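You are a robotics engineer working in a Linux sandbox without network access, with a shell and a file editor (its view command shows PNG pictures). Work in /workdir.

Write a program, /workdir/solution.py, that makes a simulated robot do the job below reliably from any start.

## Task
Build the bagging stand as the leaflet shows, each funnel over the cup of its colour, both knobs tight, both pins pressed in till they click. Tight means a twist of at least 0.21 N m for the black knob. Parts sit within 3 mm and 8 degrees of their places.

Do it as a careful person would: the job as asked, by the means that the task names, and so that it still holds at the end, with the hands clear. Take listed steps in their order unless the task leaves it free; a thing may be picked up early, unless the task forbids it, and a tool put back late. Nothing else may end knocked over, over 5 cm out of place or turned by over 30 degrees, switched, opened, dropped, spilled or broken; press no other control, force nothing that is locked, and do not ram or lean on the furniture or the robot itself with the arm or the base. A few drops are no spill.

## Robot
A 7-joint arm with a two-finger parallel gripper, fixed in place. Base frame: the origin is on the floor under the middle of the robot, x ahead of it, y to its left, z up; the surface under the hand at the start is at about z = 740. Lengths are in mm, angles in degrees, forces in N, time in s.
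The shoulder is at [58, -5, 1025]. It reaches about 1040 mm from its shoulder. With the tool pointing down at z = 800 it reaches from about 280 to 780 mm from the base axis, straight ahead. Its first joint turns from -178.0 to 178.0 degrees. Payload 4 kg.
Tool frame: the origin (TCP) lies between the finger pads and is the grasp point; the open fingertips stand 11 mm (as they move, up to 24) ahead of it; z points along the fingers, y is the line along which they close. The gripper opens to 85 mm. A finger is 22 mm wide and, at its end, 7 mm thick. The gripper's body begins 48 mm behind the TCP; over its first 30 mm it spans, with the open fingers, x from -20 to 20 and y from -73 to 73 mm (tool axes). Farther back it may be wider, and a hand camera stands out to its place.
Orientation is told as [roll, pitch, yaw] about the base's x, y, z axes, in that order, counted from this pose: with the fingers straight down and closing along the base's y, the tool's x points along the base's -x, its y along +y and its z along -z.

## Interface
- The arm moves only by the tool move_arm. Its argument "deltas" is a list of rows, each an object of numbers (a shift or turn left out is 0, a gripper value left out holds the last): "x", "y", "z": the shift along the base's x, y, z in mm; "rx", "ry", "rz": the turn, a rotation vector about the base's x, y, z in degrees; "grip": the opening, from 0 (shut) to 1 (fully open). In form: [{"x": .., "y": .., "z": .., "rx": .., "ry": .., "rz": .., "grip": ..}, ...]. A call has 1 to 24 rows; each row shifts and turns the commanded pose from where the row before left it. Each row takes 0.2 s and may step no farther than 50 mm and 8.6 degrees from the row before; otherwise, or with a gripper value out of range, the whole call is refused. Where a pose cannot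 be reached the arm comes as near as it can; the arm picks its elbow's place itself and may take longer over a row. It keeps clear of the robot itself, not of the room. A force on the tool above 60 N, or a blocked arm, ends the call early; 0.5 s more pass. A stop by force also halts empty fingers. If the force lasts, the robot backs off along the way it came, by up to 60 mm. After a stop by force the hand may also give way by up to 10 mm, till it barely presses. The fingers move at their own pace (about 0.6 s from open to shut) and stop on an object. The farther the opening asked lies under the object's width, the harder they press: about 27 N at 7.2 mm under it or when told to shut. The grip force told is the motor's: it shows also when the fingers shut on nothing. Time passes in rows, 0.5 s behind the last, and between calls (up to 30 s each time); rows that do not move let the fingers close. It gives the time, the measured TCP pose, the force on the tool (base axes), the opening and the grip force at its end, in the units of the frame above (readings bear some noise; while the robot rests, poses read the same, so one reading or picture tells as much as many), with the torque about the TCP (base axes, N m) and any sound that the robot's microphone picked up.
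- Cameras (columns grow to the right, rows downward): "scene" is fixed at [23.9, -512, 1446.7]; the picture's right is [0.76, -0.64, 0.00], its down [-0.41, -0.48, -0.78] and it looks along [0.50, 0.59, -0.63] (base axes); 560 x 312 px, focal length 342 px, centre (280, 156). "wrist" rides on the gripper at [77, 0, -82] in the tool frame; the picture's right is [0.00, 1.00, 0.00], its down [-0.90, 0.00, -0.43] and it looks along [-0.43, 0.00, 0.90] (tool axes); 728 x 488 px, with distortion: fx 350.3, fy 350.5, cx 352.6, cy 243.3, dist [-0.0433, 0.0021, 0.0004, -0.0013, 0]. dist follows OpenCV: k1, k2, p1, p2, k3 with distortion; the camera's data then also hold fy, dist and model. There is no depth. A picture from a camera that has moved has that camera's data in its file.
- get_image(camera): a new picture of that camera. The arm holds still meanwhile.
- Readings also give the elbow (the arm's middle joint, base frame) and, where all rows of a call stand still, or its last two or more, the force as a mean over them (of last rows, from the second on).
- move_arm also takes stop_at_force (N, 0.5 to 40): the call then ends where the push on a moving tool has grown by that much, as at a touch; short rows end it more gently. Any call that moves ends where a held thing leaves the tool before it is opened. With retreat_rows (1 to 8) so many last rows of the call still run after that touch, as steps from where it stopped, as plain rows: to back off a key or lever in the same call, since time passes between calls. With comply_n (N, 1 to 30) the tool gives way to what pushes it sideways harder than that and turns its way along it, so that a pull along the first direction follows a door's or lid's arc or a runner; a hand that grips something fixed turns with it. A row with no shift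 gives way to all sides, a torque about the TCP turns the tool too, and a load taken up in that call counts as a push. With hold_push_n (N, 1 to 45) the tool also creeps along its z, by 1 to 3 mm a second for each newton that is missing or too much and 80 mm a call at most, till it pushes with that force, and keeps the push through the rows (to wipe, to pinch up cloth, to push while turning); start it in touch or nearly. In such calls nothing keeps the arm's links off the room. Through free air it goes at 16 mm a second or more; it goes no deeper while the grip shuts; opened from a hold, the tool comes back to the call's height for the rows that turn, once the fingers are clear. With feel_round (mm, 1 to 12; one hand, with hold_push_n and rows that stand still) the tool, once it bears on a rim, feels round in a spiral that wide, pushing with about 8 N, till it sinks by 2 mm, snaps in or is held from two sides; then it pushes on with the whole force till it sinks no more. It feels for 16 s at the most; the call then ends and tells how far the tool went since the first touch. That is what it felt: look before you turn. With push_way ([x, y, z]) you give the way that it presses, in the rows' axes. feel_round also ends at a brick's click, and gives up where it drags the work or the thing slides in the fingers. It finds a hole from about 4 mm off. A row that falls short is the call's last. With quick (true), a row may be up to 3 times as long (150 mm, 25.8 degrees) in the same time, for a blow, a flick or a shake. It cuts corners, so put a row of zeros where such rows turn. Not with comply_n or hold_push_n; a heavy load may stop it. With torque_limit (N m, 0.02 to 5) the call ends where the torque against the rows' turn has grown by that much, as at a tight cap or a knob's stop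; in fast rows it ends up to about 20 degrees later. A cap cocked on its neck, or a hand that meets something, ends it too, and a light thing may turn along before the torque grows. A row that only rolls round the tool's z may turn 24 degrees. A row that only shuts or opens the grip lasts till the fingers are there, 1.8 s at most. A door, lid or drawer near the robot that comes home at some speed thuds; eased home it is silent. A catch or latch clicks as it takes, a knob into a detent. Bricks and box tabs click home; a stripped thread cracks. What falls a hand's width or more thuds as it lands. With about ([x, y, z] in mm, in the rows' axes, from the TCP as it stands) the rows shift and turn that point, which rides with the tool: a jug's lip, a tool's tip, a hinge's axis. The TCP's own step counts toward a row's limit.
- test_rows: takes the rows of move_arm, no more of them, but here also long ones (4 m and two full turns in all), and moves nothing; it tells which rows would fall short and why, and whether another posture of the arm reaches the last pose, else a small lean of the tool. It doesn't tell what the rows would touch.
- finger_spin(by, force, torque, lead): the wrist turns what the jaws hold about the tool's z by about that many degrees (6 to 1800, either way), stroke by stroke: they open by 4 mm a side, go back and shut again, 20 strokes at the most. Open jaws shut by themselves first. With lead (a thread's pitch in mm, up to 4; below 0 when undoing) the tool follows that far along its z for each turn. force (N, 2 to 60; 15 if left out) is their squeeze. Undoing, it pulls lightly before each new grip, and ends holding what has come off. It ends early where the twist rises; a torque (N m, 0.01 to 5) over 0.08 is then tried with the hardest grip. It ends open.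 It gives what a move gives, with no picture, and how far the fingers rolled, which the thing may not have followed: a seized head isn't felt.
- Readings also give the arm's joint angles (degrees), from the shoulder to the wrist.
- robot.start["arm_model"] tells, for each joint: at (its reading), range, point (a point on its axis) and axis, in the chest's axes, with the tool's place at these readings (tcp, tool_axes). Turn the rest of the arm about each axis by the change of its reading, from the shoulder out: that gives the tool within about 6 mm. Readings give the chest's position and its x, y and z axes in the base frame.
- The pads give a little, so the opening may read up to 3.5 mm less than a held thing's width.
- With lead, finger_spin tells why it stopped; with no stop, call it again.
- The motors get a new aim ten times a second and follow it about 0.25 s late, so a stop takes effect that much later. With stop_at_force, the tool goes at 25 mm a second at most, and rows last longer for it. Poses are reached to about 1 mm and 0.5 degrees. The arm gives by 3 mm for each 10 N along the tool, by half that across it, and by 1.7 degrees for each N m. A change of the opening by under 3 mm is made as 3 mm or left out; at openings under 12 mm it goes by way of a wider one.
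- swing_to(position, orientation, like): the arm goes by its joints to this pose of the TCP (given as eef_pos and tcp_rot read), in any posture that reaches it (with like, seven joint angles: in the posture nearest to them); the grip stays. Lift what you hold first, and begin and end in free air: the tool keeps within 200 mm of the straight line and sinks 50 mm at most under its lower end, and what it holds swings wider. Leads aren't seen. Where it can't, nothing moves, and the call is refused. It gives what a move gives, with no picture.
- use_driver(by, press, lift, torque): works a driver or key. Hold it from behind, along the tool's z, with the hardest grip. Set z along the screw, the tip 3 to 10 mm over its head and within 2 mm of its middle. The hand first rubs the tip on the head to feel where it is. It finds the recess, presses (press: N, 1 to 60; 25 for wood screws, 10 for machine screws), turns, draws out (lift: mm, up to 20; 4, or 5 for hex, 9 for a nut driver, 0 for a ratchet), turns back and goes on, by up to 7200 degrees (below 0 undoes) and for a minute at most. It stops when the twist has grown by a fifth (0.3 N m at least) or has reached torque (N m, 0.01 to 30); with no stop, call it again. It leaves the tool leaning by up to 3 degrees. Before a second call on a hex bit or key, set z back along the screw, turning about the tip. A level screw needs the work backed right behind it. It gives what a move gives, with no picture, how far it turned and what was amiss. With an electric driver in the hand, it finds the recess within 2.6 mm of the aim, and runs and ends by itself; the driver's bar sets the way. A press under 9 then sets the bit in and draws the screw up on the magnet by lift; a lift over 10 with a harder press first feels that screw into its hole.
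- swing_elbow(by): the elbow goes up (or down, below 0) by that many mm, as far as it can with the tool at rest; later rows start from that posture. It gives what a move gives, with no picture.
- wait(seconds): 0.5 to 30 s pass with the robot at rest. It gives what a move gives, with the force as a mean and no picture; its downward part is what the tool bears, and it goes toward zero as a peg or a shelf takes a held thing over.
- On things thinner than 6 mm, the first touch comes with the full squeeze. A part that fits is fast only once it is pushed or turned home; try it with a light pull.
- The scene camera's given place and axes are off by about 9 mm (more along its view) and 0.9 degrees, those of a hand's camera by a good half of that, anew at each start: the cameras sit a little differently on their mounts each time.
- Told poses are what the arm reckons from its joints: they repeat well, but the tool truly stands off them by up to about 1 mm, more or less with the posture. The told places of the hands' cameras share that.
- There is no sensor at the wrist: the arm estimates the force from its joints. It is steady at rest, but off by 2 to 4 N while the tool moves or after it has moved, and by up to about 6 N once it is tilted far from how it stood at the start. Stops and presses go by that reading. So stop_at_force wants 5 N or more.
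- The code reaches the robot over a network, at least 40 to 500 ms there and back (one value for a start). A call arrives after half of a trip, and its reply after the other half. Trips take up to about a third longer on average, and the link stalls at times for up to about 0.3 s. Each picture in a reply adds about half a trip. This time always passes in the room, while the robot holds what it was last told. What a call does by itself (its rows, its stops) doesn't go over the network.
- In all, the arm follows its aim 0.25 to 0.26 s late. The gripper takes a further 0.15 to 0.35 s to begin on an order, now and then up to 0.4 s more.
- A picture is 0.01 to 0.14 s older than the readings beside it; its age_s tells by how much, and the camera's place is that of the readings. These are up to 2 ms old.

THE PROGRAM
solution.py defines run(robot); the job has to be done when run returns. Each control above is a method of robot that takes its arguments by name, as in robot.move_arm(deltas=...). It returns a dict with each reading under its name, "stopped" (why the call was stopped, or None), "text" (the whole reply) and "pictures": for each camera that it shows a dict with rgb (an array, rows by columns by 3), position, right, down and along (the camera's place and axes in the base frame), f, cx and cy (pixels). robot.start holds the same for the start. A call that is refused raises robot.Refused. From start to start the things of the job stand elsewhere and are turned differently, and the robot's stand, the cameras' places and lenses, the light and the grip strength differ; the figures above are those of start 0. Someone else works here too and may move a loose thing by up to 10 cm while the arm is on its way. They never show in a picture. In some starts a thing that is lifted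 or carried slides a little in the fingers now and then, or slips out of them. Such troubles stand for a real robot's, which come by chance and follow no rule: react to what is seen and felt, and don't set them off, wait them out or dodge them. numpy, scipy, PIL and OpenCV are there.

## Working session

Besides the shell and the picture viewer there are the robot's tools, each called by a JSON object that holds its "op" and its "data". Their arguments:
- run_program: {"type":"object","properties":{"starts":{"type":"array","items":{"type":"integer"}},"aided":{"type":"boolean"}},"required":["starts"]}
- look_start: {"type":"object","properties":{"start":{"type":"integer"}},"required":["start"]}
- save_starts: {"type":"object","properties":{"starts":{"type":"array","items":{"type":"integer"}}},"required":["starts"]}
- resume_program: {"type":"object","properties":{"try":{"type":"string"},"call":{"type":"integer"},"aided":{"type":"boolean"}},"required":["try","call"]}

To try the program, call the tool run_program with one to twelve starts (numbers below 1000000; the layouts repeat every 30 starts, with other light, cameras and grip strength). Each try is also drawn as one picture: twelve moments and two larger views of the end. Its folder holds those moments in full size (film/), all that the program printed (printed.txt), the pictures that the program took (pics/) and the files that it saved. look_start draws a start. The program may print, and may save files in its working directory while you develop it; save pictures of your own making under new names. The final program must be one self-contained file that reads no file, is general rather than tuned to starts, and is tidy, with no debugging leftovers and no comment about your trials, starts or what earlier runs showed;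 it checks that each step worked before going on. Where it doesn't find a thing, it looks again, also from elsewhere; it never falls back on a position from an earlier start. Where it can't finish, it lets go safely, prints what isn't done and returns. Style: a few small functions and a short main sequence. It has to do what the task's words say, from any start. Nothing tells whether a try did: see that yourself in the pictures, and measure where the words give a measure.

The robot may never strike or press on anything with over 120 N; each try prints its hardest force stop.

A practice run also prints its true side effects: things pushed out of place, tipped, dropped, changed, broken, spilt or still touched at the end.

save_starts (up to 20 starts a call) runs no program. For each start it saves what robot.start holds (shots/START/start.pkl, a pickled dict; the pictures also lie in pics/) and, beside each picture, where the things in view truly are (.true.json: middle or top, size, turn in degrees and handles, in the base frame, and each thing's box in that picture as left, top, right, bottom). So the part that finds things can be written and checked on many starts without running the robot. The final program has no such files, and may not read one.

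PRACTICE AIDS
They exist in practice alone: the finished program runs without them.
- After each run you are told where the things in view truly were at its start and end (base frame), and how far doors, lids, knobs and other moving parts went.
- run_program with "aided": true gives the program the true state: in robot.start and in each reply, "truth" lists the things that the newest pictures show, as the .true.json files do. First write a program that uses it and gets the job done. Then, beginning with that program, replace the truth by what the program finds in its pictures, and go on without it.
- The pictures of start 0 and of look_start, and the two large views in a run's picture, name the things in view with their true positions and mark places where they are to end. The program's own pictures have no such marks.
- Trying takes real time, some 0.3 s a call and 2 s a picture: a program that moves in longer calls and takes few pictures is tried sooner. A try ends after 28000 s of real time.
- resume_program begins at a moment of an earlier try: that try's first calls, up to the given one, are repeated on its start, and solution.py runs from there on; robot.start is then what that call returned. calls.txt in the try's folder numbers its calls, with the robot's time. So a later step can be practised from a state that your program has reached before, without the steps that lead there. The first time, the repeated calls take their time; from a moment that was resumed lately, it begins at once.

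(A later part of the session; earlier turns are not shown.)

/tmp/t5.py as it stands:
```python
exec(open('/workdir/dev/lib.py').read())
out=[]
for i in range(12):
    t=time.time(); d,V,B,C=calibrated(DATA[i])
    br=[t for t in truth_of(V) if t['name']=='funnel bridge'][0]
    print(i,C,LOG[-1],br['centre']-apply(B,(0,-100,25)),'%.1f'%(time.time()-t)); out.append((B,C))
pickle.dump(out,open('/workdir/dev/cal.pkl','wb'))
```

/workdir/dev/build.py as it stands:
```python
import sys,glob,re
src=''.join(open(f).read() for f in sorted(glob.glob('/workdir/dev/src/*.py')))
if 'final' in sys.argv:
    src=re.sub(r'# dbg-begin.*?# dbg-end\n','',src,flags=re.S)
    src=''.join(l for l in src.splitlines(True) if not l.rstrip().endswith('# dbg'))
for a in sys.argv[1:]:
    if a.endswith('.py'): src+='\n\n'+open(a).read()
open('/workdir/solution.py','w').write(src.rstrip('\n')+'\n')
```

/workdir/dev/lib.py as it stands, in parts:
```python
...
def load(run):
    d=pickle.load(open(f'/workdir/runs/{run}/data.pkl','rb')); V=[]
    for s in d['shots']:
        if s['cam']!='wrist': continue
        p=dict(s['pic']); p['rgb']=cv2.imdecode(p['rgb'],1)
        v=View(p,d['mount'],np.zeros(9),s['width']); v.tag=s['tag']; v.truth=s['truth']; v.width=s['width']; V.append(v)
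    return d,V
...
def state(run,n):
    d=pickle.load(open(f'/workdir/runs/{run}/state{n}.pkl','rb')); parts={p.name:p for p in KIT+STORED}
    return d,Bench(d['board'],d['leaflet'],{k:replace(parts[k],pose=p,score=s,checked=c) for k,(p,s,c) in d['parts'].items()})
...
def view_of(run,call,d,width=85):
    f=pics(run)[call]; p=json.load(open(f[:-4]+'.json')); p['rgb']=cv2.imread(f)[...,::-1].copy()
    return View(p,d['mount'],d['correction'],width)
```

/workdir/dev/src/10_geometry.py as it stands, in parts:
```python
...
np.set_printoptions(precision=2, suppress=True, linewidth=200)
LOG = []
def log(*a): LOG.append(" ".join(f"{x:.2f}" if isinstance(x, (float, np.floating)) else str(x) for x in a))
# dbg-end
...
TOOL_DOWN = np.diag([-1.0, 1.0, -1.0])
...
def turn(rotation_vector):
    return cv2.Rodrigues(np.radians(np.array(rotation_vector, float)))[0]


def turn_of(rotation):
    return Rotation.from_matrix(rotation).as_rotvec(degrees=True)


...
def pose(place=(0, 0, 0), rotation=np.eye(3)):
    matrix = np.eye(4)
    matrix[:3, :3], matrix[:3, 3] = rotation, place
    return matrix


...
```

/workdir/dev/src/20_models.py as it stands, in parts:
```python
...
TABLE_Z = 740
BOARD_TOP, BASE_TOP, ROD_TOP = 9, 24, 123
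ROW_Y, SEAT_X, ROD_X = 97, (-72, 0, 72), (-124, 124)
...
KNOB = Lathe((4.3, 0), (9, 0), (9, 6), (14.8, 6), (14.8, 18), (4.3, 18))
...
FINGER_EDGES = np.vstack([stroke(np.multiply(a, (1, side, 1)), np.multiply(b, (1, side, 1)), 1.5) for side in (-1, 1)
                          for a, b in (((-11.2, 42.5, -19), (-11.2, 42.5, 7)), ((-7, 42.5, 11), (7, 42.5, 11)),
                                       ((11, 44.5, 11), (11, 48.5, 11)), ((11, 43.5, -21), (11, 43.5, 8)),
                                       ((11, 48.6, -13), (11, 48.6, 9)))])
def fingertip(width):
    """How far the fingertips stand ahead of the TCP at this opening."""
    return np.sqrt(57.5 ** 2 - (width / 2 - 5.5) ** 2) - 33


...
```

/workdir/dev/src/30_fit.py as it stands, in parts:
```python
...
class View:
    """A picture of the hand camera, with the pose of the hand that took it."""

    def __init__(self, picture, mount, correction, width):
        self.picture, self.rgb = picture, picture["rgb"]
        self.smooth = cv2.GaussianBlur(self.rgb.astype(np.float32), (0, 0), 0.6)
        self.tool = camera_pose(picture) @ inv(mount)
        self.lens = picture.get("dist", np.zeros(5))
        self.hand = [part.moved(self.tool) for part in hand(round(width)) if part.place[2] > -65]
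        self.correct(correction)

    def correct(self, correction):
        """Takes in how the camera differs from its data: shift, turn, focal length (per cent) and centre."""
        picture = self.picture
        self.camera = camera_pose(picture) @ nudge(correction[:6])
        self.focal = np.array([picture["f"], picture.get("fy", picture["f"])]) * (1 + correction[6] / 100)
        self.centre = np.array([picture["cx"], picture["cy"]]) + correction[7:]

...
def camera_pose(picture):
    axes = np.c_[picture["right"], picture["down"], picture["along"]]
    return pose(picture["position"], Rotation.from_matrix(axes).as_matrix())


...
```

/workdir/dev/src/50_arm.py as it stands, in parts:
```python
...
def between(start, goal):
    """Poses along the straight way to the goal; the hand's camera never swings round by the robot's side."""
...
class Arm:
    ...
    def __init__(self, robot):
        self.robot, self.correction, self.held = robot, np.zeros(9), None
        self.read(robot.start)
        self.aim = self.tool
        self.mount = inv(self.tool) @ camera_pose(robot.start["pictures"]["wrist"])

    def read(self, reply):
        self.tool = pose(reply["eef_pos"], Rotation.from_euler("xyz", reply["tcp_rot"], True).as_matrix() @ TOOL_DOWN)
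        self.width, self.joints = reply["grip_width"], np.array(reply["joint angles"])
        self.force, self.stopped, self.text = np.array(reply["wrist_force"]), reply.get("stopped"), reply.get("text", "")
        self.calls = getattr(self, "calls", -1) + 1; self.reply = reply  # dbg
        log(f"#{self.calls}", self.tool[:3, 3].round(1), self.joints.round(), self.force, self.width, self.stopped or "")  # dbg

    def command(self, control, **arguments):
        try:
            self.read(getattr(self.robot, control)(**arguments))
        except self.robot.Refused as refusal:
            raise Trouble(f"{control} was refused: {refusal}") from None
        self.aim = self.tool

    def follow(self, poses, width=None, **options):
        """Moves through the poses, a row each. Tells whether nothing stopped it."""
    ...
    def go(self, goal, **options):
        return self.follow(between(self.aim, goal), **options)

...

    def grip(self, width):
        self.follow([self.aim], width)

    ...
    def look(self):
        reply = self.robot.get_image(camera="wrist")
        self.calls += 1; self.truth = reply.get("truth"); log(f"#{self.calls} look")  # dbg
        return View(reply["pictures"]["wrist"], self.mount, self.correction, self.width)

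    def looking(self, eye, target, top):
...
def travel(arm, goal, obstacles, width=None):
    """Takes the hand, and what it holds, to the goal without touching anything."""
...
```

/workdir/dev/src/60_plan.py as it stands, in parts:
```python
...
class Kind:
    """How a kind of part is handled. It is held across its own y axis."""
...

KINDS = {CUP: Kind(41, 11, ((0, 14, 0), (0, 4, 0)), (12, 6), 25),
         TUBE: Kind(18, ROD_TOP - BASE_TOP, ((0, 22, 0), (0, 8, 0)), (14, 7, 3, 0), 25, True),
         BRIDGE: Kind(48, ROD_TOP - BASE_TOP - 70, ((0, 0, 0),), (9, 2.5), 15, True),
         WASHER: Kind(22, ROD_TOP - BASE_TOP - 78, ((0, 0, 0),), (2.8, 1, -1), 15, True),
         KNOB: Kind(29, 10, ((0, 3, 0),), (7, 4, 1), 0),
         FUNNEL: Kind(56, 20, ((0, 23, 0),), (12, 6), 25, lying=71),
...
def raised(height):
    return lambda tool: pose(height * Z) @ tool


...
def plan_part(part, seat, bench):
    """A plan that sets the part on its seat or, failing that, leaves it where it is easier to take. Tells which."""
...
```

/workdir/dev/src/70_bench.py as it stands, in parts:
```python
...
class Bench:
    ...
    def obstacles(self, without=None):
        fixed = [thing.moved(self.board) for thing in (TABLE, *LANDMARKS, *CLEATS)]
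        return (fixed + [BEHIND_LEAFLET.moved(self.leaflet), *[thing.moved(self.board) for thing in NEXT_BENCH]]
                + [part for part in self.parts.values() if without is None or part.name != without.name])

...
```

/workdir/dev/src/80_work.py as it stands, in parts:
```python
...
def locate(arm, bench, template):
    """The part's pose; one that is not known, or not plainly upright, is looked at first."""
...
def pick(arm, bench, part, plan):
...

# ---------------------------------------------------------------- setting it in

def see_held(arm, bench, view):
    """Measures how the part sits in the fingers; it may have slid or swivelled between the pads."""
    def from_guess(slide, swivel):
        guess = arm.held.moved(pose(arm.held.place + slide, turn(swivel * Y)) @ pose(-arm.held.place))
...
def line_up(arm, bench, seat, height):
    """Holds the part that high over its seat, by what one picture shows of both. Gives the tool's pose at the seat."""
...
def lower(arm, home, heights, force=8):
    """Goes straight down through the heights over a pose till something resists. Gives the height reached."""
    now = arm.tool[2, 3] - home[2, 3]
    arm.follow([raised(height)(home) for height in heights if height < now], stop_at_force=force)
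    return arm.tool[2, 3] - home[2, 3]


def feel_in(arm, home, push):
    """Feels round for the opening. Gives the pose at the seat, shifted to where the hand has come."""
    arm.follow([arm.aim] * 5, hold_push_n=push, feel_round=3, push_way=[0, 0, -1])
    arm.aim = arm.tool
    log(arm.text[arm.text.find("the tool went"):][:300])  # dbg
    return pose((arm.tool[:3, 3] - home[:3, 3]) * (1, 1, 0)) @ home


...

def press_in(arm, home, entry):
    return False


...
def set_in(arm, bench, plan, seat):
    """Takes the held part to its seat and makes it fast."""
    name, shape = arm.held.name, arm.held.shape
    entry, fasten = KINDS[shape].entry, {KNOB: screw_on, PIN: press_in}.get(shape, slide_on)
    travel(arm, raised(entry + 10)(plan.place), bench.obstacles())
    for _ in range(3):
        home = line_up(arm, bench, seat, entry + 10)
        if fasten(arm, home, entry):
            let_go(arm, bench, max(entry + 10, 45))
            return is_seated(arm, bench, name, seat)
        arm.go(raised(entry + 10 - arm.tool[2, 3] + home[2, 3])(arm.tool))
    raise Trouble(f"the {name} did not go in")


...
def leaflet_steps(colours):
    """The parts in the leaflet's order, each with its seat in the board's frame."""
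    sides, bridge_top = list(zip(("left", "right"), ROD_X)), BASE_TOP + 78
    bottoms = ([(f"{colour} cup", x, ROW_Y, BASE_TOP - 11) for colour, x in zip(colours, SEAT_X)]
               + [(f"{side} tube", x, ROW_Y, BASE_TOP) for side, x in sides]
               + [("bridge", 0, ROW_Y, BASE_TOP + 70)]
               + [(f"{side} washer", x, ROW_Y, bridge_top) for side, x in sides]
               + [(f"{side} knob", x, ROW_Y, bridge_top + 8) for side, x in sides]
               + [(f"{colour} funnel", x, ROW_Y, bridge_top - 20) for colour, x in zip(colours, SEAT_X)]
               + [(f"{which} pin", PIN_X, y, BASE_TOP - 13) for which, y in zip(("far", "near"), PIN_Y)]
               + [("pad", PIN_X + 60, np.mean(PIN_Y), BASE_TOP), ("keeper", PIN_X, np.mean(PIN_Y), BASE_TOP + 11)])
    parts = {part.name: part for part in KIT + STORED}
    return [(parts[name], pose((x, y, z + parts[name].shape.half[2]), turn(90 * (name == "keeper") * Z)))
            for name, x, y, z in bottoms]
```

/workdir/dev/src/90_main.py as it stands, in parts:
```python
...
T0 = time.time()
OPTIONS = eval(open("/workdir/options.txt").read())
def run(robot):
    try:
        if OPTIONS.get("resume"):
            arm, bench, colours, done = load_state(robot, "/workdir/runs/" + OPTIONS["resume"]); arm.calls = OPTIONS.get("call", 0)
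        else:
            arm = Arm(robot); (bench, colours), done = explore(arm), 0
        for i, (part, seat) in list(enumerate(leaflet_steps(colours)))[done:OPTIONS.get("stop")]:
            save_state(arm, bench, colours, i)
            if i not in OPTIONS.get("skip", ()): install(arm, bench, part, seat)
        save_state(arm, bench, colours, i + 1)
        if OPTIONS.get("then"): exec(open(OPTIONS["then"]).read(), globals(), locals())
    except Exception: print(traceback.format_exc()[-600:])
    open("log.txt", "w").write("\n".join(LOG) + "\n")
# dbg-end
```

```bash
cd /workdir && python - <<'E'
p='dev/src/30_fit.py'; s=open(p).read()
s=s.replace('''    def __init__(self, picture, mount, correction, width):
        self.picture, self.rgb = picture, picture["rgb"]
''','''    def __init__(self, picture, tool, width, mount, correction):
        self.picture, self.rgb, self.tool, self.mount = picture, picture["rgb"], tool, mount
''').replace("        self.tool = camera_pose(picture) @ inv(mount)\n","").replace("self.camera = camera_pose(picture) @ nudge","self.camera = self.tool @ self.mount @ nudge")
open(p,'w').write(s)
p='dev/src/50_arm.py'; s=open(p).read()
s=s.replace('''        reply = self.robot.get_image(camera="wrist")
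        self.calls += 1; self.truth = reply.get("truth"); log(f"#{self.calls} look")  # dbg
        return View(reply["pictures"]["wrist"], self.mount, self.correction, self.width)
''','''        reply = self.robot.get_image(camera="wrist")
        self.calls += 1; self.truth = reply.get("truth"); log(f"#{self.calls} look"); SHOTS[self.calls] = self.tool, self.width  # dbg
        return View(reply["pictures"]["wrist"], self.tool, self.width, self.mount, self.correction)
''')
open(p,'w').write(s)
p='dev/src/10_geometry.py'; s=open(p).read()
s=s.replace("LOG = []\n","LOG, SHOTS = [], {}\n")
open(p,'w').write(s)
p='dev/src/90_main.py'; s=open(p).read()
s=s.replace('''    open("log.txt", "w")''','''    pickle.dump(SHOTS, open("shots.pkl", "wb"))
    open("log.txt", "w")''')
open(p,'w').write(s)
p='dev/lib.py'; s=open(p).read()
s=s.replace("View(p,d['mount'],np.zeros(9),s['width'])","View(p,s['T'],s['width'],d['mount'],np.zeros(9))")
s=s.replace("    return View(p,d['mount'],d['correction'],width)","    return View(p,*pickle.load(open(f'/workdir/runs/{run}/shots.pkl','rb'))[call],d['mount'],d['correction'])")
open(p,'w').write(s)
E
python /tmp/t5.py
```

```text
0 [-4.96  0.18  2.59  0.33  0.52  0.37 -0.55 -0.7   0.23] cal scores 0.68 0.83 [-1.22 -0.49 -1.4 ] 1.5
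1 [ 0.51  1.49 -1.82 -0.2  -0.16 -0.12 -0.54 -0.81  0.67] cal scores 0.71 0.84 [ 0.08  0.34 -1.01] 1.3
2 [-1.04  2.43  0.33  0.36 -0.5  -0.43 -0.6  -1.21 -0.27] cal scores 0.69 0.85 [-0.27 -0.39 -1.33] 1.3
3 [-7.68  5.37  2.32 -0.08 -0.21  0.13 -0.31 -0.8   1.62] cal scores 0.63 0.87 [-0.44 -0.77 -0.45] 1.1
4 [ 1.28 -3.17 -7.06  0.08  0.16 -0.48 -0.53 -0.99 -0.06] cal scores 0.76 0.82 [ 1.12  0.02 -1.37] 1.2
5 [ 0.68  5.67  6.73 -0.25 -0.21  0.14 -0.57 -2.02  0.42] cal scores 0.67 0.87 [ 0.74  0.31 -1.13] 1.4
6 [-3.68  3.15  1.74  0.14 -0.32 -0.57 -0.23 -1.12  0.82] cal scores 0.71 0.86 [-0.58  0.37  0.05] 1.3
7 [-3.55 -0.36  3.39  0.23  0.3   0.29 -0.37 -0.68  0.26] cal scores 0.73 0.83 [-0.11  0.54 -0.38] 1.5
8 [-5.56  2.03  3.07 -0.29  0.18  0.62 -0.23 -0.38 -0.36] cal scores 0.64 0.85 [ 0.15 -0.22 -0.44] 1.5
9 [-3.83  3.35  4.96 -0.05  0.35 -0.01 -0.17 -0.36  0.94] cal scores 0.73 0.84 [-0.64 -0.33  0.08] 1.2
10 [ 2.22  4.19  1.29  0.04  0.05  0.16 -0.33 -1.54  0.34] cal scores 0.70 0.87 [ 0.1   0.44 -0.22] 1.1
11 [  2.17   3.46 -18.72  -0.16  -0.23   0.1   -0.54  -1.11   0.72] cal scores 0.69 0.86 [-0.45 -0.21 -0.9 ] 1.3
```

```bash
cd /workdir
cat > dev/x2.py <<'E'
part,seat=leaflet_steps(colours)[8]
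part=locate(arm,bench,part); plan,direct=plan_part(part,bench.board@seat,bench); pick(arm,bench,part,plan)
travel(arm, raised(23)(plan.place), bench.obstacles())
home=line_up(arm,bench,seat,23)
h=lower(arm,home,range(19,-1,-1),6); log('touch',h)
def spin(n,push):
    p=arm.aim; arm.follow([p@pose(rotation=turn(8*k*Z)) for k in range(1,n+1)],hold_push_n=push); arm.aim=arm.tool
    log('spun',arm.tool[2,3]-home[2,3],arm.reply['ft_torque'],arm.text[-250:].replace('\n','|'))
spin(6,6); spin(6,6); arm.look()
for k in range(3):
    arm.command('finger_spin',by=360,force=15,torque=0.3,lead=1.25); log('fs',arm.tool[2,3]-home[2,3],arm.text.replace('\n','|')); arm.look()
    log([t for t in arm.truth if 'knob' in t['name']])
E
echo "dict(stop=8,then='/workdir/dev/x2.py')" > options.txt; sed -i 's/exec(open(OPTIONS\["then"\]).read(), globals(), locals())/exec(open(OPTIONS["then"]).read(), {**globals(), **locals()})/' dev/src/90_main.py; python dev/build.py
```

```text
(no output)
```

{"op": "run_program", "data": {"starts": [0], "aided": true}}

```text
start 0: the program ran to its end; ended at 404 s after 179 calls; force stops 0; side effects: none; picture: runs/015_start0/film.png
truly, at the start (base frame, mm): funnel bridge middle [360.0, 130.0, 765.0], turned -90.0 degrees; blue catch cup middle [490.0, 335.0, 777.0], turned -90.0 degrees; blue stand funnel middle [563.0, 393.0, 780.0], turned -172.0 degrees; yellow catch cup middle [664.0, 466.0, 766.0], turned 96.0 degrees; yellow stand funnel middle [342.0, 490.0, 779.0], turned -107.0 degrees; red catch cup middle [333.0, 374.0, 775.0], turned -36.0 degrees; red stand funnel middle [524.0, 514.0, 770.0], turned 106.0 degrees; spacer tube middle [629.0, -36.0, 775.0], turned -55.0 degrees; thick washer middle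 [530.0, -60.0, 753.0], turned -90.0 degrees; spacer tube middle [633.0, 92.0, 775.0], turned -81.0 degrees; thick washer middle [681.0, -155.0, 744.0], turned 74.0 degrees; bag pad middle [350.0, -130.0, 762.0], turned -90.0 degrees; brass keeper bar middle [424.0, -165.0, 755.0], turned -27.0 degrees; black knob middle [772.0, -169.0, 749.0], turned 175.0 degrees; black knob middle [289.0, -170.0, 750.0], turned -117.0 degrees; bag pin middle [590.0, -158.0, 777.0], turned -90.0 degrees
truly, at the end (base frame, mm): funnel bridge middle [558.0, 131.0, 839.0], turned -90.0 degrees; blue catch cup middle [557.0, 203.0, 779.0], turned -62.0 degrees; blue stand funnel middle [563.0, 393.0, 780.0], turned -172.0 degrees; yellow catch cup middle [557.0, 131.0, 779.0], turned 79.0 degrees; yellow stand funnel middle [342.0, 490.0, 779.0], turned -107.0 degrees; red catch cup middle [557.0, 58.0, 779.0], turned -35.0 degrees; red stand funnel middle [524.0, 514.0, 770.0], turned 106.0 degrees; spacer tube middle [558.0, 6.0, 800.0], turned -53.0 degrees; thick washer middle [557.0, 6.0, 847.0], turned -16.0 degrees; spacer tube middle [558.0, 254.0, 800.0], turned -57.0 degrees; thick washer middle [558.0, 254.0, 847.0], turned -161.0 degrees; bag pad middle [350.0, -130.0, 762.0], turned -90.0 degrees; brass keeper bar middle [424.0, -165.0, 755.0], turned -27.0 degrees; black knob middle [772.0, -169.0, 749.0], turned 175.0 degrees; black knob middle [558.0, 254.0, 863.0], turned 159.0 degrees; stand base middle [515.0, 130.0, 806.0], turned -90.0 degrees
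```

```bash
cd /workdir && grep -v '^#\|^chest' runs/015_start0/log.txt | sed '/=== state8/,$d' | grep 'lowered\|went\|held\|===\|inspec' | cut -c1-110; sed -n '/=== state8/,$p' runs/015_start0/log.txt | cut -c1-900
```

```text
=== state0 at call 29 time 39.70 real 55
held 0.75 [-1.47  0.02  1.85] [-0.03  0.21  0.  ] | truth [0.3 1.2 0.6] tilt 0
lowered to -1.49
=== state1 at call 43 time 84.80 real 96
held 0.79 [-0.95 -0.    1.67] [ 0.02 -0.41  0.03] | truth [1.1 0.4 0.5] tilt 1
lowered to -1.27
=== state2 at call 56 time 105.70 real 122
held 0.78 [-1.38  0.06  2.22] [-0.05  0.27 -0.  ] | truth [1.  2.1 1.4] tilt 0
lowered to 8.17
the tool went since the first touch: [-2.7, 0.0, 0.5]
stopped in row 5: it sank and bears again, or is held from two sides; the commanded pose is now the measured o
lowered to -1.93
=== state3 at call 73 time 137.70 real 182
held 0.67 [-0.93  0.2   1.22] [ 0.09  0.38 -0.  ] | truth [ 0.6  0.6 -1.2] tilt 1
lowered to 1.27
=== state4 at call 87 time 163.30 real 218
held 0.72 [-0.94 -0.05  1.14] [0.05 1.19 0.  ] | truth [ 1.5 -0.5  1.6] tilt 1
lowered to -1.21
=== state5 at call 102 time 188.20 real 256
held 0.60 [-0.38  0.02  0.63] [-0.   -0.03  0.04] | truth [ 0.4  0.3 -0.2] tilt 1
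lowered to 0.59
=== state6 at call 115 time 209.50 real 288
held 0.63 [-0.98 -0.04  1.34] [-0.    1.23 -0.  ] | truth [0.7 0.7 0.5] tilt 0
held 0.67 [-0.61 -0.05  0.87] [-0.   -0.56  0.  ] | truth [1.3 0.6 1.6] tilt 2
lowered to 17.03
the tool went since the first touch: [-1.3, -1.2, -0.2]
stopped in row 5: it sank and bears again, or is held from two sides; the commanded pose is now the measured o
lowered to -1.17
=== state7 at call 134 time 244.70 real 360
held 0.66 [-0.41  0.58  0.16] [ 0.01  0.26 -0.  ] | truth [0.6 0.7 0.1] tilt 1
lowered to 0.83
=== state8 at call 147 time 267.20 real 395
#148 [386.5 -92.4 861.9] [ 58.  31.  63. 144.  41.   2. -70.] [-2.1 -0.5  1.1] 85.20 
#149 look
#150 [ 408.7  -97.8 1019.4] [ 76.  -6.  63. 125.  47.  54. -66.] [-2.3 -0.6  1.2] 85.20 
#151 [ 355.4 -224.4 1020.2] [-32.  -2.   8. 116.  -4.  47.  12.] [-2.8 -1.1  1.2] 85.20 
#152 [ 307.2 -194.8  864.6] [-46.  10.  -4. 143. -18.   9.  29.] [-1.1 -1.3  0.1] 85.20 
#153 look
#154 [ 231.4 -250.5  861.2] [-130.   31.  -52.  142.  -44.   14.   91.] [-3.3 -1.5 -0.4] 85.20 
#155 look
inspected 0.80 [ 299.22 -171.85    8.68] 10.25
#156 [ 289.4 -175.   819.9] [-42.  24.  -2. 130.  -2.  30.  23.] [-1.5  0.3 -0.1] 45.20 
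#157 look
confirm left knob 0.85 [-0.42  0.01  0.03] 0.95 | truth [ 1.2 -0.5  0.1] tilt 10
#158 [ 289.2 -172.9  815.6] [-41.  24.  -2. 131.  -2.  28.  22.] [ 0.4 -0.9 -0.5] 45.20 
#159 [ 288.2 -170.8  775.1] [-40.  31.  -2. 133.  -2.  19.  22.] [-0.8 -1.  -0.3] 45.20 
#160 [ 288.1 -170.7  775.2] [-40.  31.  -2. 133.  -2.  19.  22.] [-0.9 -1.  -0.1] 29.50 
#161 [ 287.8 -170.7  801.1] [-40.  26.  -2. 132.  -2.  24.  22.] [-1.  -1.2 -1.2] 29.50 
#162 [475.6  49.3 822.6] [ 3. 39. -5. 97.  2. 56. -8.] [-1.9 -0.7  0. ] 29.50 
#163 look
held 0.76 [ 0.01 -0.06  0.09] [-0.    0.43  0.  ] | truth [ 1.3 -0.3  0.3] tilt 1
board 0.64 [-0.18 -0.41 -0.32] [ 0.   -0.   -0.07]
#164 [562.2 253.6 907.1] [ 22.  50.  -5.  56.  -1.  85. -26.] [-1.4 -1.3 -0.4] 29.20 
#165 look
held 0.74 [-1.3  -0.02  0.17] [ 0.   -6.84 -0.01] | truth [ 1.1 -0.5 -0.3] tilt 8
board 0.73 [ 0.05 -0.32 -1.23] [ 0.   -0.   -0.05]
#166 [560.7 254.  906. ] [ 24.  45.  -4.  66.   1.  74. -27.] [-1.4  0.6 -0.9] 29.20 
#167 [560.2 253.1 907.1] [ 23.  44.  -5.  66.   1.  74. -27.] [ 0.5 -1.2  0.9] 29.20 
#168 look
held 0.72 [-0.13  0.04  0.1 ] [ 0.01 -0.34 -0.01] | truth [ 1.4 -0.1  0.3] tilt 2
board 0.70 [-0.15 -0.03 -1.02] [ 0.   -0.   -0.01]
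#169 [560.9 253.9 908.3] [ 23.  45.  -5.  66.   1.  75. -27.] [-0.7  0.6 -0.9] 29.20 
#170 [559.9 254.1 892.6] [ 23.  45.  -5.  68.   1.  72. -27.] [-1.4  0.1  1. ] 29.20 stopped in row 16: the force on the tool changed by as much as was asked; the commanded pose now lies on the row's line, as far along as the tool got
touch 7.95
#171 [559.5 253.7 891.8] [ 29.  44.   7.  69.  -8.  71. -69.] [-3.5 -1.1  5.1] 29.20 
spun 7.15 [0.14, 0.04, 0.09] int angles: [29.2, 44.4, 7.3, 69.2, -7.7, 71.2, -69.1]|elbow: [320.0, 138.9, 1324.8]|joints allow a turn about the tool's z of: [130.0, -280.0]|chest position: [-0.0, 0.2, 1024.9]|chest axes: [[1.0, 0.0, 0.0001], [0.0, 1.0, 0.0], [-0.0001, 0.0, 1.0]]
#172 [559.2 253.5 891.3] [  35.   45.   19.   69.  -16.   73. -111.] [-4.1 -1.9  4.8] 29.50 
spun 6.65 [0.2, 0.17, -0.02] s: [35.1, 45.2, 19.1, 69.3, -16.2, 72.6, -111.0]|elbow: [309.0, 167.9, 1320.2]|joints allow a turn about the tool's z of: [80.0, -330.0]|chest position: [-0.1, 0.1, 1024.9]|chest axes: [[1.0, 0.0, 0.0002], [0.0, 1.0, 0.0001], [-0.0002, -0.0001, 1.0]]
#173 look
#174 [558.8 254.3 889.9] [  35.   46.   20.   69.  -17.   73. -110.] [-0.9 -1.1 -1. ] 44.50 
fs 5.25 time_s: 339.2|eef_pos: [558.8, 254.3, 889.9]|tcp_rot: [5.4, 0.1, 83.9]|wrist_force: [-0.9, -1.1, -1.0]|mean force: [-0.43, -1.22, -1.34]|ft_torque: [-0.01, -0.01, -0.02]|grip_width: 44.5|finger_force: 0.1|joint angles: [35.4, 45.5, 20.1, 69.3, -17.3, 72.9, -110.5]|elbow: [309.0, 170.0, 1318.2]|chest position: [0.1, 0.2, 1024.9]|chest axes: [[1.0, 0.0, 0.0], [0.0, 1.0, 0.0], [0.0, 0.0, 1.0]]|fingers rolled: 360.0|strokes: 3
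#175 look
[{'name': 'black knob', 'centre': [558.0, 254.0, 866.0], 'size': [30.0, 30.0, 18.0], 'yaw': 159.0, 'tilt': 0, 'foot_top_z': [857.0, 875.0]}]
#176 [559.  252.8 890.3] [  35.   46.   20.   69.  -18.   74. -110.] [-1.9  0.7 -1.2] 44.50 
fs 5.65 time_s: 371.2|eef_pos: [559.0, 252.8, 890.3]|tcp_rot: [6.0, 0.1, 83.7]|wrist_force: [-1.9, 0.7, -1.2]|mean force: [-1.46, 1.07, -1.38]|ft_torque: [-0.2, -0.24, 0.0]|grip_width: 44.5|finger_force: 0.1|joint angles: [35.2, 45.8, 20.5, 68.7, -17.9, 73.8, -110.2]|elbow: [310.8, 170.1, 1317.0]|chest position: [0.1, 0.2, 1024.9]|chest axes: [[1.0, 0.0, 0.0], [0.0, 1.0, 0.0], [0.0, 0.0, 1.0]]|fingers rolled: 360.0|strokes: 3
#177 look
[{'name': 'black knob', 'centre': [558.0, 254.0, 865.0], 'size': [30.0, 30.0, 18.0], 'yaw': 159.0, 'tilt': 0, 'foot_top_z': [856.0, 874.0]}]
#178 [559.7 254.1 889.9] [  35.   46.   21.   68.  -18.   74. -110.] [-1.4  0.2 -1.2] 44.50 
fs 5.25 time_s: 403.7|eef_pos: [559.7, 254.1, 889.9]|tcp_rot: [6.2, -0.1, 83.8]|wrist_force: [-1.4, 0.2, -1.2]|mean force: [-1.53, -0.28, -1.06]|ft_torque: [0.03, 0.02, -0.1]|grip_width: 44.5|finger_force: 0.1|joint angles: [35.1, 46.0, 20.6, 68.3, -18.3, 74.1, -109.9]|elbow: [312.1, 169.8, 1315.0]|chest position: [0.1, 0.2, 1024.9]|chest axes: [[1.0, 0.0, 0.0], [0.0, 1.0, 0.0], [0.0, 0.0, 1.0]]|fingers rolled: 360.0|strokes: 3
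#179 look
[{'name': 'black knob', 'centre': [558.0, 254.0, 863.0], 'size': [30.0, 30.0, 18.0], 'yaw': 159.0, 'tilt': 0, 'foot_top_z': [854.0, 872.0]}]
```

```bash
cd /workdir
python - <<'E'
p='/workdir/dev/src/90_main.py'; s=open(p).read()
s=s.replace("""        for i, (part, seat) in list(enumerate(leaflet_steps(colours)))[done:OPTIONS.get("stop")]:""","""        i = done - 1
        for i, (part, seat) in list(enumerate(leaflet_steps(colours)))[done:OPTIONS.get("stop")]:""")
open(p,'w').write(s)
p='/workdir/dev/src/20_models.py'; s=open(p).read()
s=s.replace("= 9, 24, 123","= 9, 25, 123")
open(p,'w').write(s)
E
sed -i 's/CUP: Kind(41, 11,/CUP: Kind(41, 12,/' dev/src/60_plan.py && sed -i 's/x, ROW_Y, BASE_TOP - 11)/x, ROW_Y, BASE_TOP - 12)/' dev/src/80_work.py
cat > dev/x2.py <<'E'
for k in range(3):
    t=time.time(); arm.command('finger_spin',by=900,force=15,torque=0.3,lead=1.25); log('fs',time.time()-t,arm.stopped,arm.text.replace('\n','|'),{k:v for k,v in arm.reply.items() if k not in('truth','pictures','text')}.keys()); arm.look()
    log([t for t in arm.truth if 'knob' in t['name']])
    if arm.stopped: break
E
echo "dict(stop=8,resume='015_start0/state8.pkl',call=179,then='/workdir/dev/x2.py')" > options.txt;  python dev/build.py
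```

```text
(no output)
```

{"op": "resume_program", "data": {"try": "015_start0", "call": 179, "aided": true}}

```text
start 0: the program ran to its end; ended at 475 s after 2 calls; force stops 0; side effects: bs knob1 is still touched; picture: runs/016_start0/film.png
truly, at the start (base frame, mm): funnel bridge middle [360.0, 130.0, 765.0], turned -90.0 degrees; blue catch cup middle [490.0, 335.0, 777.0], turned -90.0 degrees; blue stand funnel middle [563.0, 393.0, 780.0], turned -172.0 degrees; yellow catch cup middle [664.0, 466.0, 766.0], turned 96.0 degrees; yellow stand funnel middle [342.0, 490.0, 779.0], turned -107.0 degrees; red catch cup middle [333.0, 374.0, 775.0], turned -36.0 degrees; red stand funnel middle [524.0, 514.0, 770.0], turned 106.0 degrees; spacer tube middle [629.0, -36.0, 775.0], turned -55.0 degrees; thick washer middle [530.0, -60.0, 753.0], turned -90.0 degrees; spacer tube middle [633.0, 92.0, 775.0], turned -81.0 degrees; thick washer middle [681.0, -155.0, 744.0], turned 74.0 degrees; bag pad middle [350.0, -130.0, 762.0], turned -90.0 degrees; brass keeper bar middle [424.0, -165.0, 755.0], turned -27.0 degrees; black knob middle [772.0, -169.0, 749.0], turned 175.0 degrees; black knob middle [289.0, -170.0, 750.0], turned -117.0 degrees; bag pin middle [590.0, -158.0, 777.0], turned -90.0 degrees
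truly, at the end (base frame, mm): funnel bridge middle [558.0, 131.0, 839.0], turned -90.0 degrees; blue catch cup middle [557.0, 203.0, 779.0], turned -62.0 degrees; blue stand funnel middle [563.0, 393.0, 780.0], turned -172.0 degrees; yellow catch cup middle [557.0, 131.0, 779.0], turned 79.0 degrees; yellow stand funnel middle [342.0, 490.0, 779.0], turned -107.0 degrees; red catch cup middle [557.0, 58.0, 779.0], turned -35.0 degrees; red stand funnel middle [524.0, 514.0, 770.0], turned 106.0 degrees; spacer tube middle [558.0, 6.0, 800.0], turned -53.0 degrees; thick washer middle [557.0, 6.0, 847.0], turned -16.0 degrees; spacer tube middle [558.0, 254.0, 800.0], turned -57.0 degrees; thick washer middle [557.0, 254.0, 847.0], turned -161.0 degrees; bag pad middle [350.0, -130.0, 762.0], turned -90.0 degrees; brass keeper bar middle [424.0, -165.0, 755.0], turned -27.0 degrees; black knob middle [772.0, -169.0, 749.0], turned 175.0 degrees; black knob middle [557.0, 254.0, 861.0], turned -140.0 degrees; stand base middle [515.0, 130.0, 806.0], turned -90.0 degrees
```

```bash
cd /workdir; cat $(ls -d runs/016*)/log.txt | cut -c1-1200
```

```text
#0 [559.7 254.  889.9] [  35.   46.   21.   68.  -18.   74. -110.] [-1.4  0.3 -1.1] 44.50 
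=== state8 at call 179 time 403.80 real 1007
#180 [561.2 253.5 894.8] [21. 45. -8. 68.  1. 72. -8.] [ 1.2 -0.7  0.7] 0.00 the grip shut on nothing
fs 235.34 the grip shut on nothing time_s: 475.0|eef_pos: [561.2, 253.5, 894.8]|tcp_rot: [-3.9, -5.0, -161.2]|wrist_force: [1.2, -0.7, 0.7]|mean force: [0.51, 0.15, 2.04]|ft_torque: [-0.1, 0.38, 0.09]|grip_width: 0.0|finger_force: 21.6|joint angles: [20.6, 45.1, -7.5, 67.8, 0.8, 71.8, -7.7]|elbow: [339.9, 100.0, 1323.1]|chest position: [0.1, 0.2, 1024.9]|chest axes: [[1.0, 0.0, 0.0], [0.0, 1.0, 0.0], [0.0, 0.0, 1.0]]|fingers rolled: 664.0|strokes: 5|stopped: the grip shut on nothing dict_keys(['stopped', 'time_s', 'eef_pos', 'tcp_rot', 'wrist_force', 'mean force', 'ft_torque', 'grip_width', 'finger_force', 'joint angles', 'elbow', 'chest position', 'chest axes', 'fingers rolled', 'strokes'])
#181 look
[{'name': 'black knob', 'centre': [557.0, 254.0, 861.0], 'size': [30.0, 30.0, 18.0], 'yaw': -140.0, 'tilt': 0, 'foot_top_z': [852.0, 870.0]}]
```

```bash
cd /workdir
python - <<'E'
p='dev/src/80_work.py'; s=open(p).read()
a=s.index('def feel_in'); b=s.index('def press_in')
s=s[:a]+'''def height_over(arm, home):
    return arm.tool[2, 3] - home[2, 3]


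def feel_in(arm, home, push):
    """Pushes on and, if the part does not sink, feels round for the opening. Gives the seat pose under the hand then."""
    start = height_over(arm, home)
    for feeling in ({}, {"feel_round": 3}):
        if height_over(arm, home) > start - 4.5:
            arm.follow([arm.aim] * 5, hold_push_n=push, push_way=[0, 0, -1], **feeling)
            arm.aim = arm.tool
            log("felt", feeling, height_over(arm, home), arm.reply.get("the tool went since the first touch"))  # dbg
    return pose((arm.tool[:3, 3] - home[:3, 3]) * (1, 1, 0)) @ home


def slide_on(arm, home, entry):
    """Lowers a loose-fitting part onto its seat. Tells whether it got there."""
    heights = sorted({*range(entry - 4, entry + 4), *range(3, entry, 4), *range(-3, 3)}, reverse=True)
    for _ in range(3):
        height = lower(arm, home, heights)
        log("lowered to", height)  # dbg
        if height < 2.5:
            return True
        home = feel_in(arm, home, 10)
        if height_over(arm, home) > height - 2:
            break
    return False


def rolled(axis, tool, angles):
    """The tool's poses when turned clockwise by these angles about an upright axis through a point."""
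    return [pose(axis, turn(-angle * Z)) @ pose(-axis) @ tool for angle in angles]


def tighten(arm, axis, level):
    """Runs the started knob down stroke by stroke and then tightens it. Tells whether it took the torque."""
    bearing, opening = np.degrees(np.arctan2(axis[1], axis[0])), KINDS[KNOB].width + 12
    start = pose([*axis[:2], level], turn((bearing + 180 + STROKE / 2) * Z) @ TOOL_DOWN)
    for _ in range(14):
        arm.grip(opening)
        arm.roll_to(start)
        arm.grip(0)
        if abs(arm.width - KINDS[KNOB].width) > 4:
            return False
        free = arm.follow(rolled(axis, start, range(24, STROKE + 1, 24)), torque_limit=0.15)
        log("stroke", free, arm.reply["ft_torque"])  # dbg
        if not free:
            arm.grip(opening)
            arm.roll_to(rolled(axis, start, [STROKE / 4])[0])
            arm.command("finger_spin", by=100, torque=TORQUE, lead=PITCH)
            log(arm.text.replace("\\n", "|"))  # dbg
            if arm.stopped:
                return True
    return False


def screw_on(arm, home, entry):
    """Starts the knob on the rod's thread under a light push, and tightens it."""
    if lower(arm, home, range(entry + 8, -1, -1), 6) > entry + 3:
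        home = feel_in(arm, home, 8)
    log("knob touches at", height_over(arm, home))  # dbg
    if height_over(arm, home) > entry + 3:
        return False
    axis = (home @ arm.held.pose)[:3, 3]
    arm.follow(rolled(axis, arm.aim, range(8, 97, 8)), hold_push_n=6, push_way=[0, 0, -1])
    arm.aim = arm.tool
    return tighten(arm, axis, axis[2] + fingertip(KINDS[KNOB].width) - 1)


'''+s[b:]
s=s.replace('''# ---------------------------------------------------------------- setting it in
''','''# ---------------------------------------------------------------- setting it in

STROKE, PITCH, TORQUE = 288, 1.25, 0.3

''')
s=s.replace('''    now = arm.tool[2, 3] - home[2, 3]
    arm.follow([raised(height)(home) for height in heights if height < now], stop_at_force=force)
    return arm.tool[2, 3] - home[2, 3]
''','''    arm.follow([raised(height)(home) for height in heights if height < height_over(arm, home)], stop_at_force=force)
    return height_over(arm, home)
''').replace("arm.go(raised(entry + 10 - arm.tool[2, 3] + home[2, 3])(arm.tool))","arm.go(raised(entry + 10 - height_over(arm, home))(arm.tool))")
open(p,'w').write(s)
p='dev/src/50_arm.py'; s=open(p).read()
s=s.replace('''    def grip(self, width):''','''    def roll_to(self, goal):
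        """Goes to a nearby pose that differs mostly by a roll, in the long rows that rolling allows."""
        way = between(self.aim, goal)
        rolls = [turn_of(b[:3, :3] @ a[:3, :3].T)[2] for a, b in zip([self.aim, *way], way)]
        steps = np.linspace(-sum(rolls), 0, 2 + int(abs(sum(rolls)) / 24))
        self.go(goal @ pose(rotation=turn(-steps[0] * Z)))
        self.follow([goal @ pose(rotation=turn(-step * Z)) for step in steps[1:]])

    def grip(self, width):''')
s=s.replace('''self.width, self.stopped or "")  # dbg''','''self.width, f"t={reply['time_s']:.0f}/{time.time() - T0:.0f}", (self.stopped or "")[:60], reply.get("sound", ""))  # dbg''')
open(p,'w').write(s)
p='dev/src/60_plan.py'; s=open(p).read()
s=s.replace("KNOB: Kind(29, 10,","KNOB: Kind(29, 8,")
open(p,'w').write(s)
E
echo "dict(stop=13,resume='015_start0/state8.pkl',call=147)" > options.txt;  python dev/build.py
```

```text
(no output)
```

{"op": "resume_program", "data": {"try": "015_start0", "call": 147, "aided": true}}

```text
start 0: the program ran to its end; ended at 769 s after 234 calls; force stops 0; side effects: none; picture: runs/017_start0/film.png
truly, at the start (base frame, mm): funnel bridge middle [360.0, 130.0, 765.0], turned -90.0 degrees; blue catch cup middle [490.0, 335.0, 777.0], turned -90.0 degrees; blue stand funnel middle [563.0, 393.0, 780.0], turned -172.0 degrees; yellow catch cup middle [664.0, 466.0, 766.0], turned 96.0 degrees; yellow stand funnel middle [342.0, 490.0, 779.0], turned -107.0 degrees; red catch cup middle [333.0, 374.0, 775.0], turned -36.0 degrees; red stand funnel middle [524.0, 514.0, 770.0], turned 106.0 degrees; spacer tube middle [629.0, -36.0, 775.0], turned -55.0 degrees; thick washer middle [530.0, -60.0, 753.0], turned -90.0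 degrees; spacer tube middle [633.0, 92.0, 775.0], turned -81.0 degrees; thick washer middle [681.0, -155.0, 744.0], turned 74.0 degrees; bag pad middle [350.0, -130.0, 762.0], turned -90.0 degrees; brass keeper bar middle [424.0, -165.0, 755.0], turned -27.0 degrees; black knob middle [772.0, -169.0, 749.0], turned 175.0 degrees; black knob middle [289.0, -170.0, 750.0], turned -117.0 degrees; bag pin middle [590.0, -158.0, 777.0], turned -90.0 degrees
truly, at the end (base frame, mm): funnel bridge middle [557.0, 131.0, 839.0], turned -90.0 degrees; blue catch cup middle [556.0, 202.0, 779.0], turned -62.0 degrees; blue stand funnel middle [557.0, 203.0, 853.0], turned -163.0 degrees; yellow catch cup middle [556.0, 130.0, 779.0], turned 78.0 degrees; yellow stand funnel middle [557.0, 131.0, 853.0], turned -123.0 degrees; red catch cup middle [556.0, 58.0, 779.0], turned -35.0 degrees; red stand funnel middle [557.0, 58.0, 853.0], turned 99.0 degrees; spacer tube middle [557.0, 6.0, 800.0], turned -53.0 degrees; thick washer middle [557.0, 6.0, 847.0], turned -10.0 degrees; spacer tube middle [557.0, 254.0, 800.0], turned -57.0 degrees; bag pad middle [350.0, -130.0, 762.0], turned -90.0 degrees; brass keeper bar middle [424.0, -165.0, 755.0], turned -27.0 degrees; black knob middle [556.0, 6.0, 860.0], turned 89.0 degrees; black knob middle [557.0, 254.0, 860.0], turned -101.0 degrees; bag pin middle [590.0, -158.0, 777.0], turned -90.0 degrees; bag pin middle [590.0, -202.0, 777.0], turned -90.0 degrees
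```

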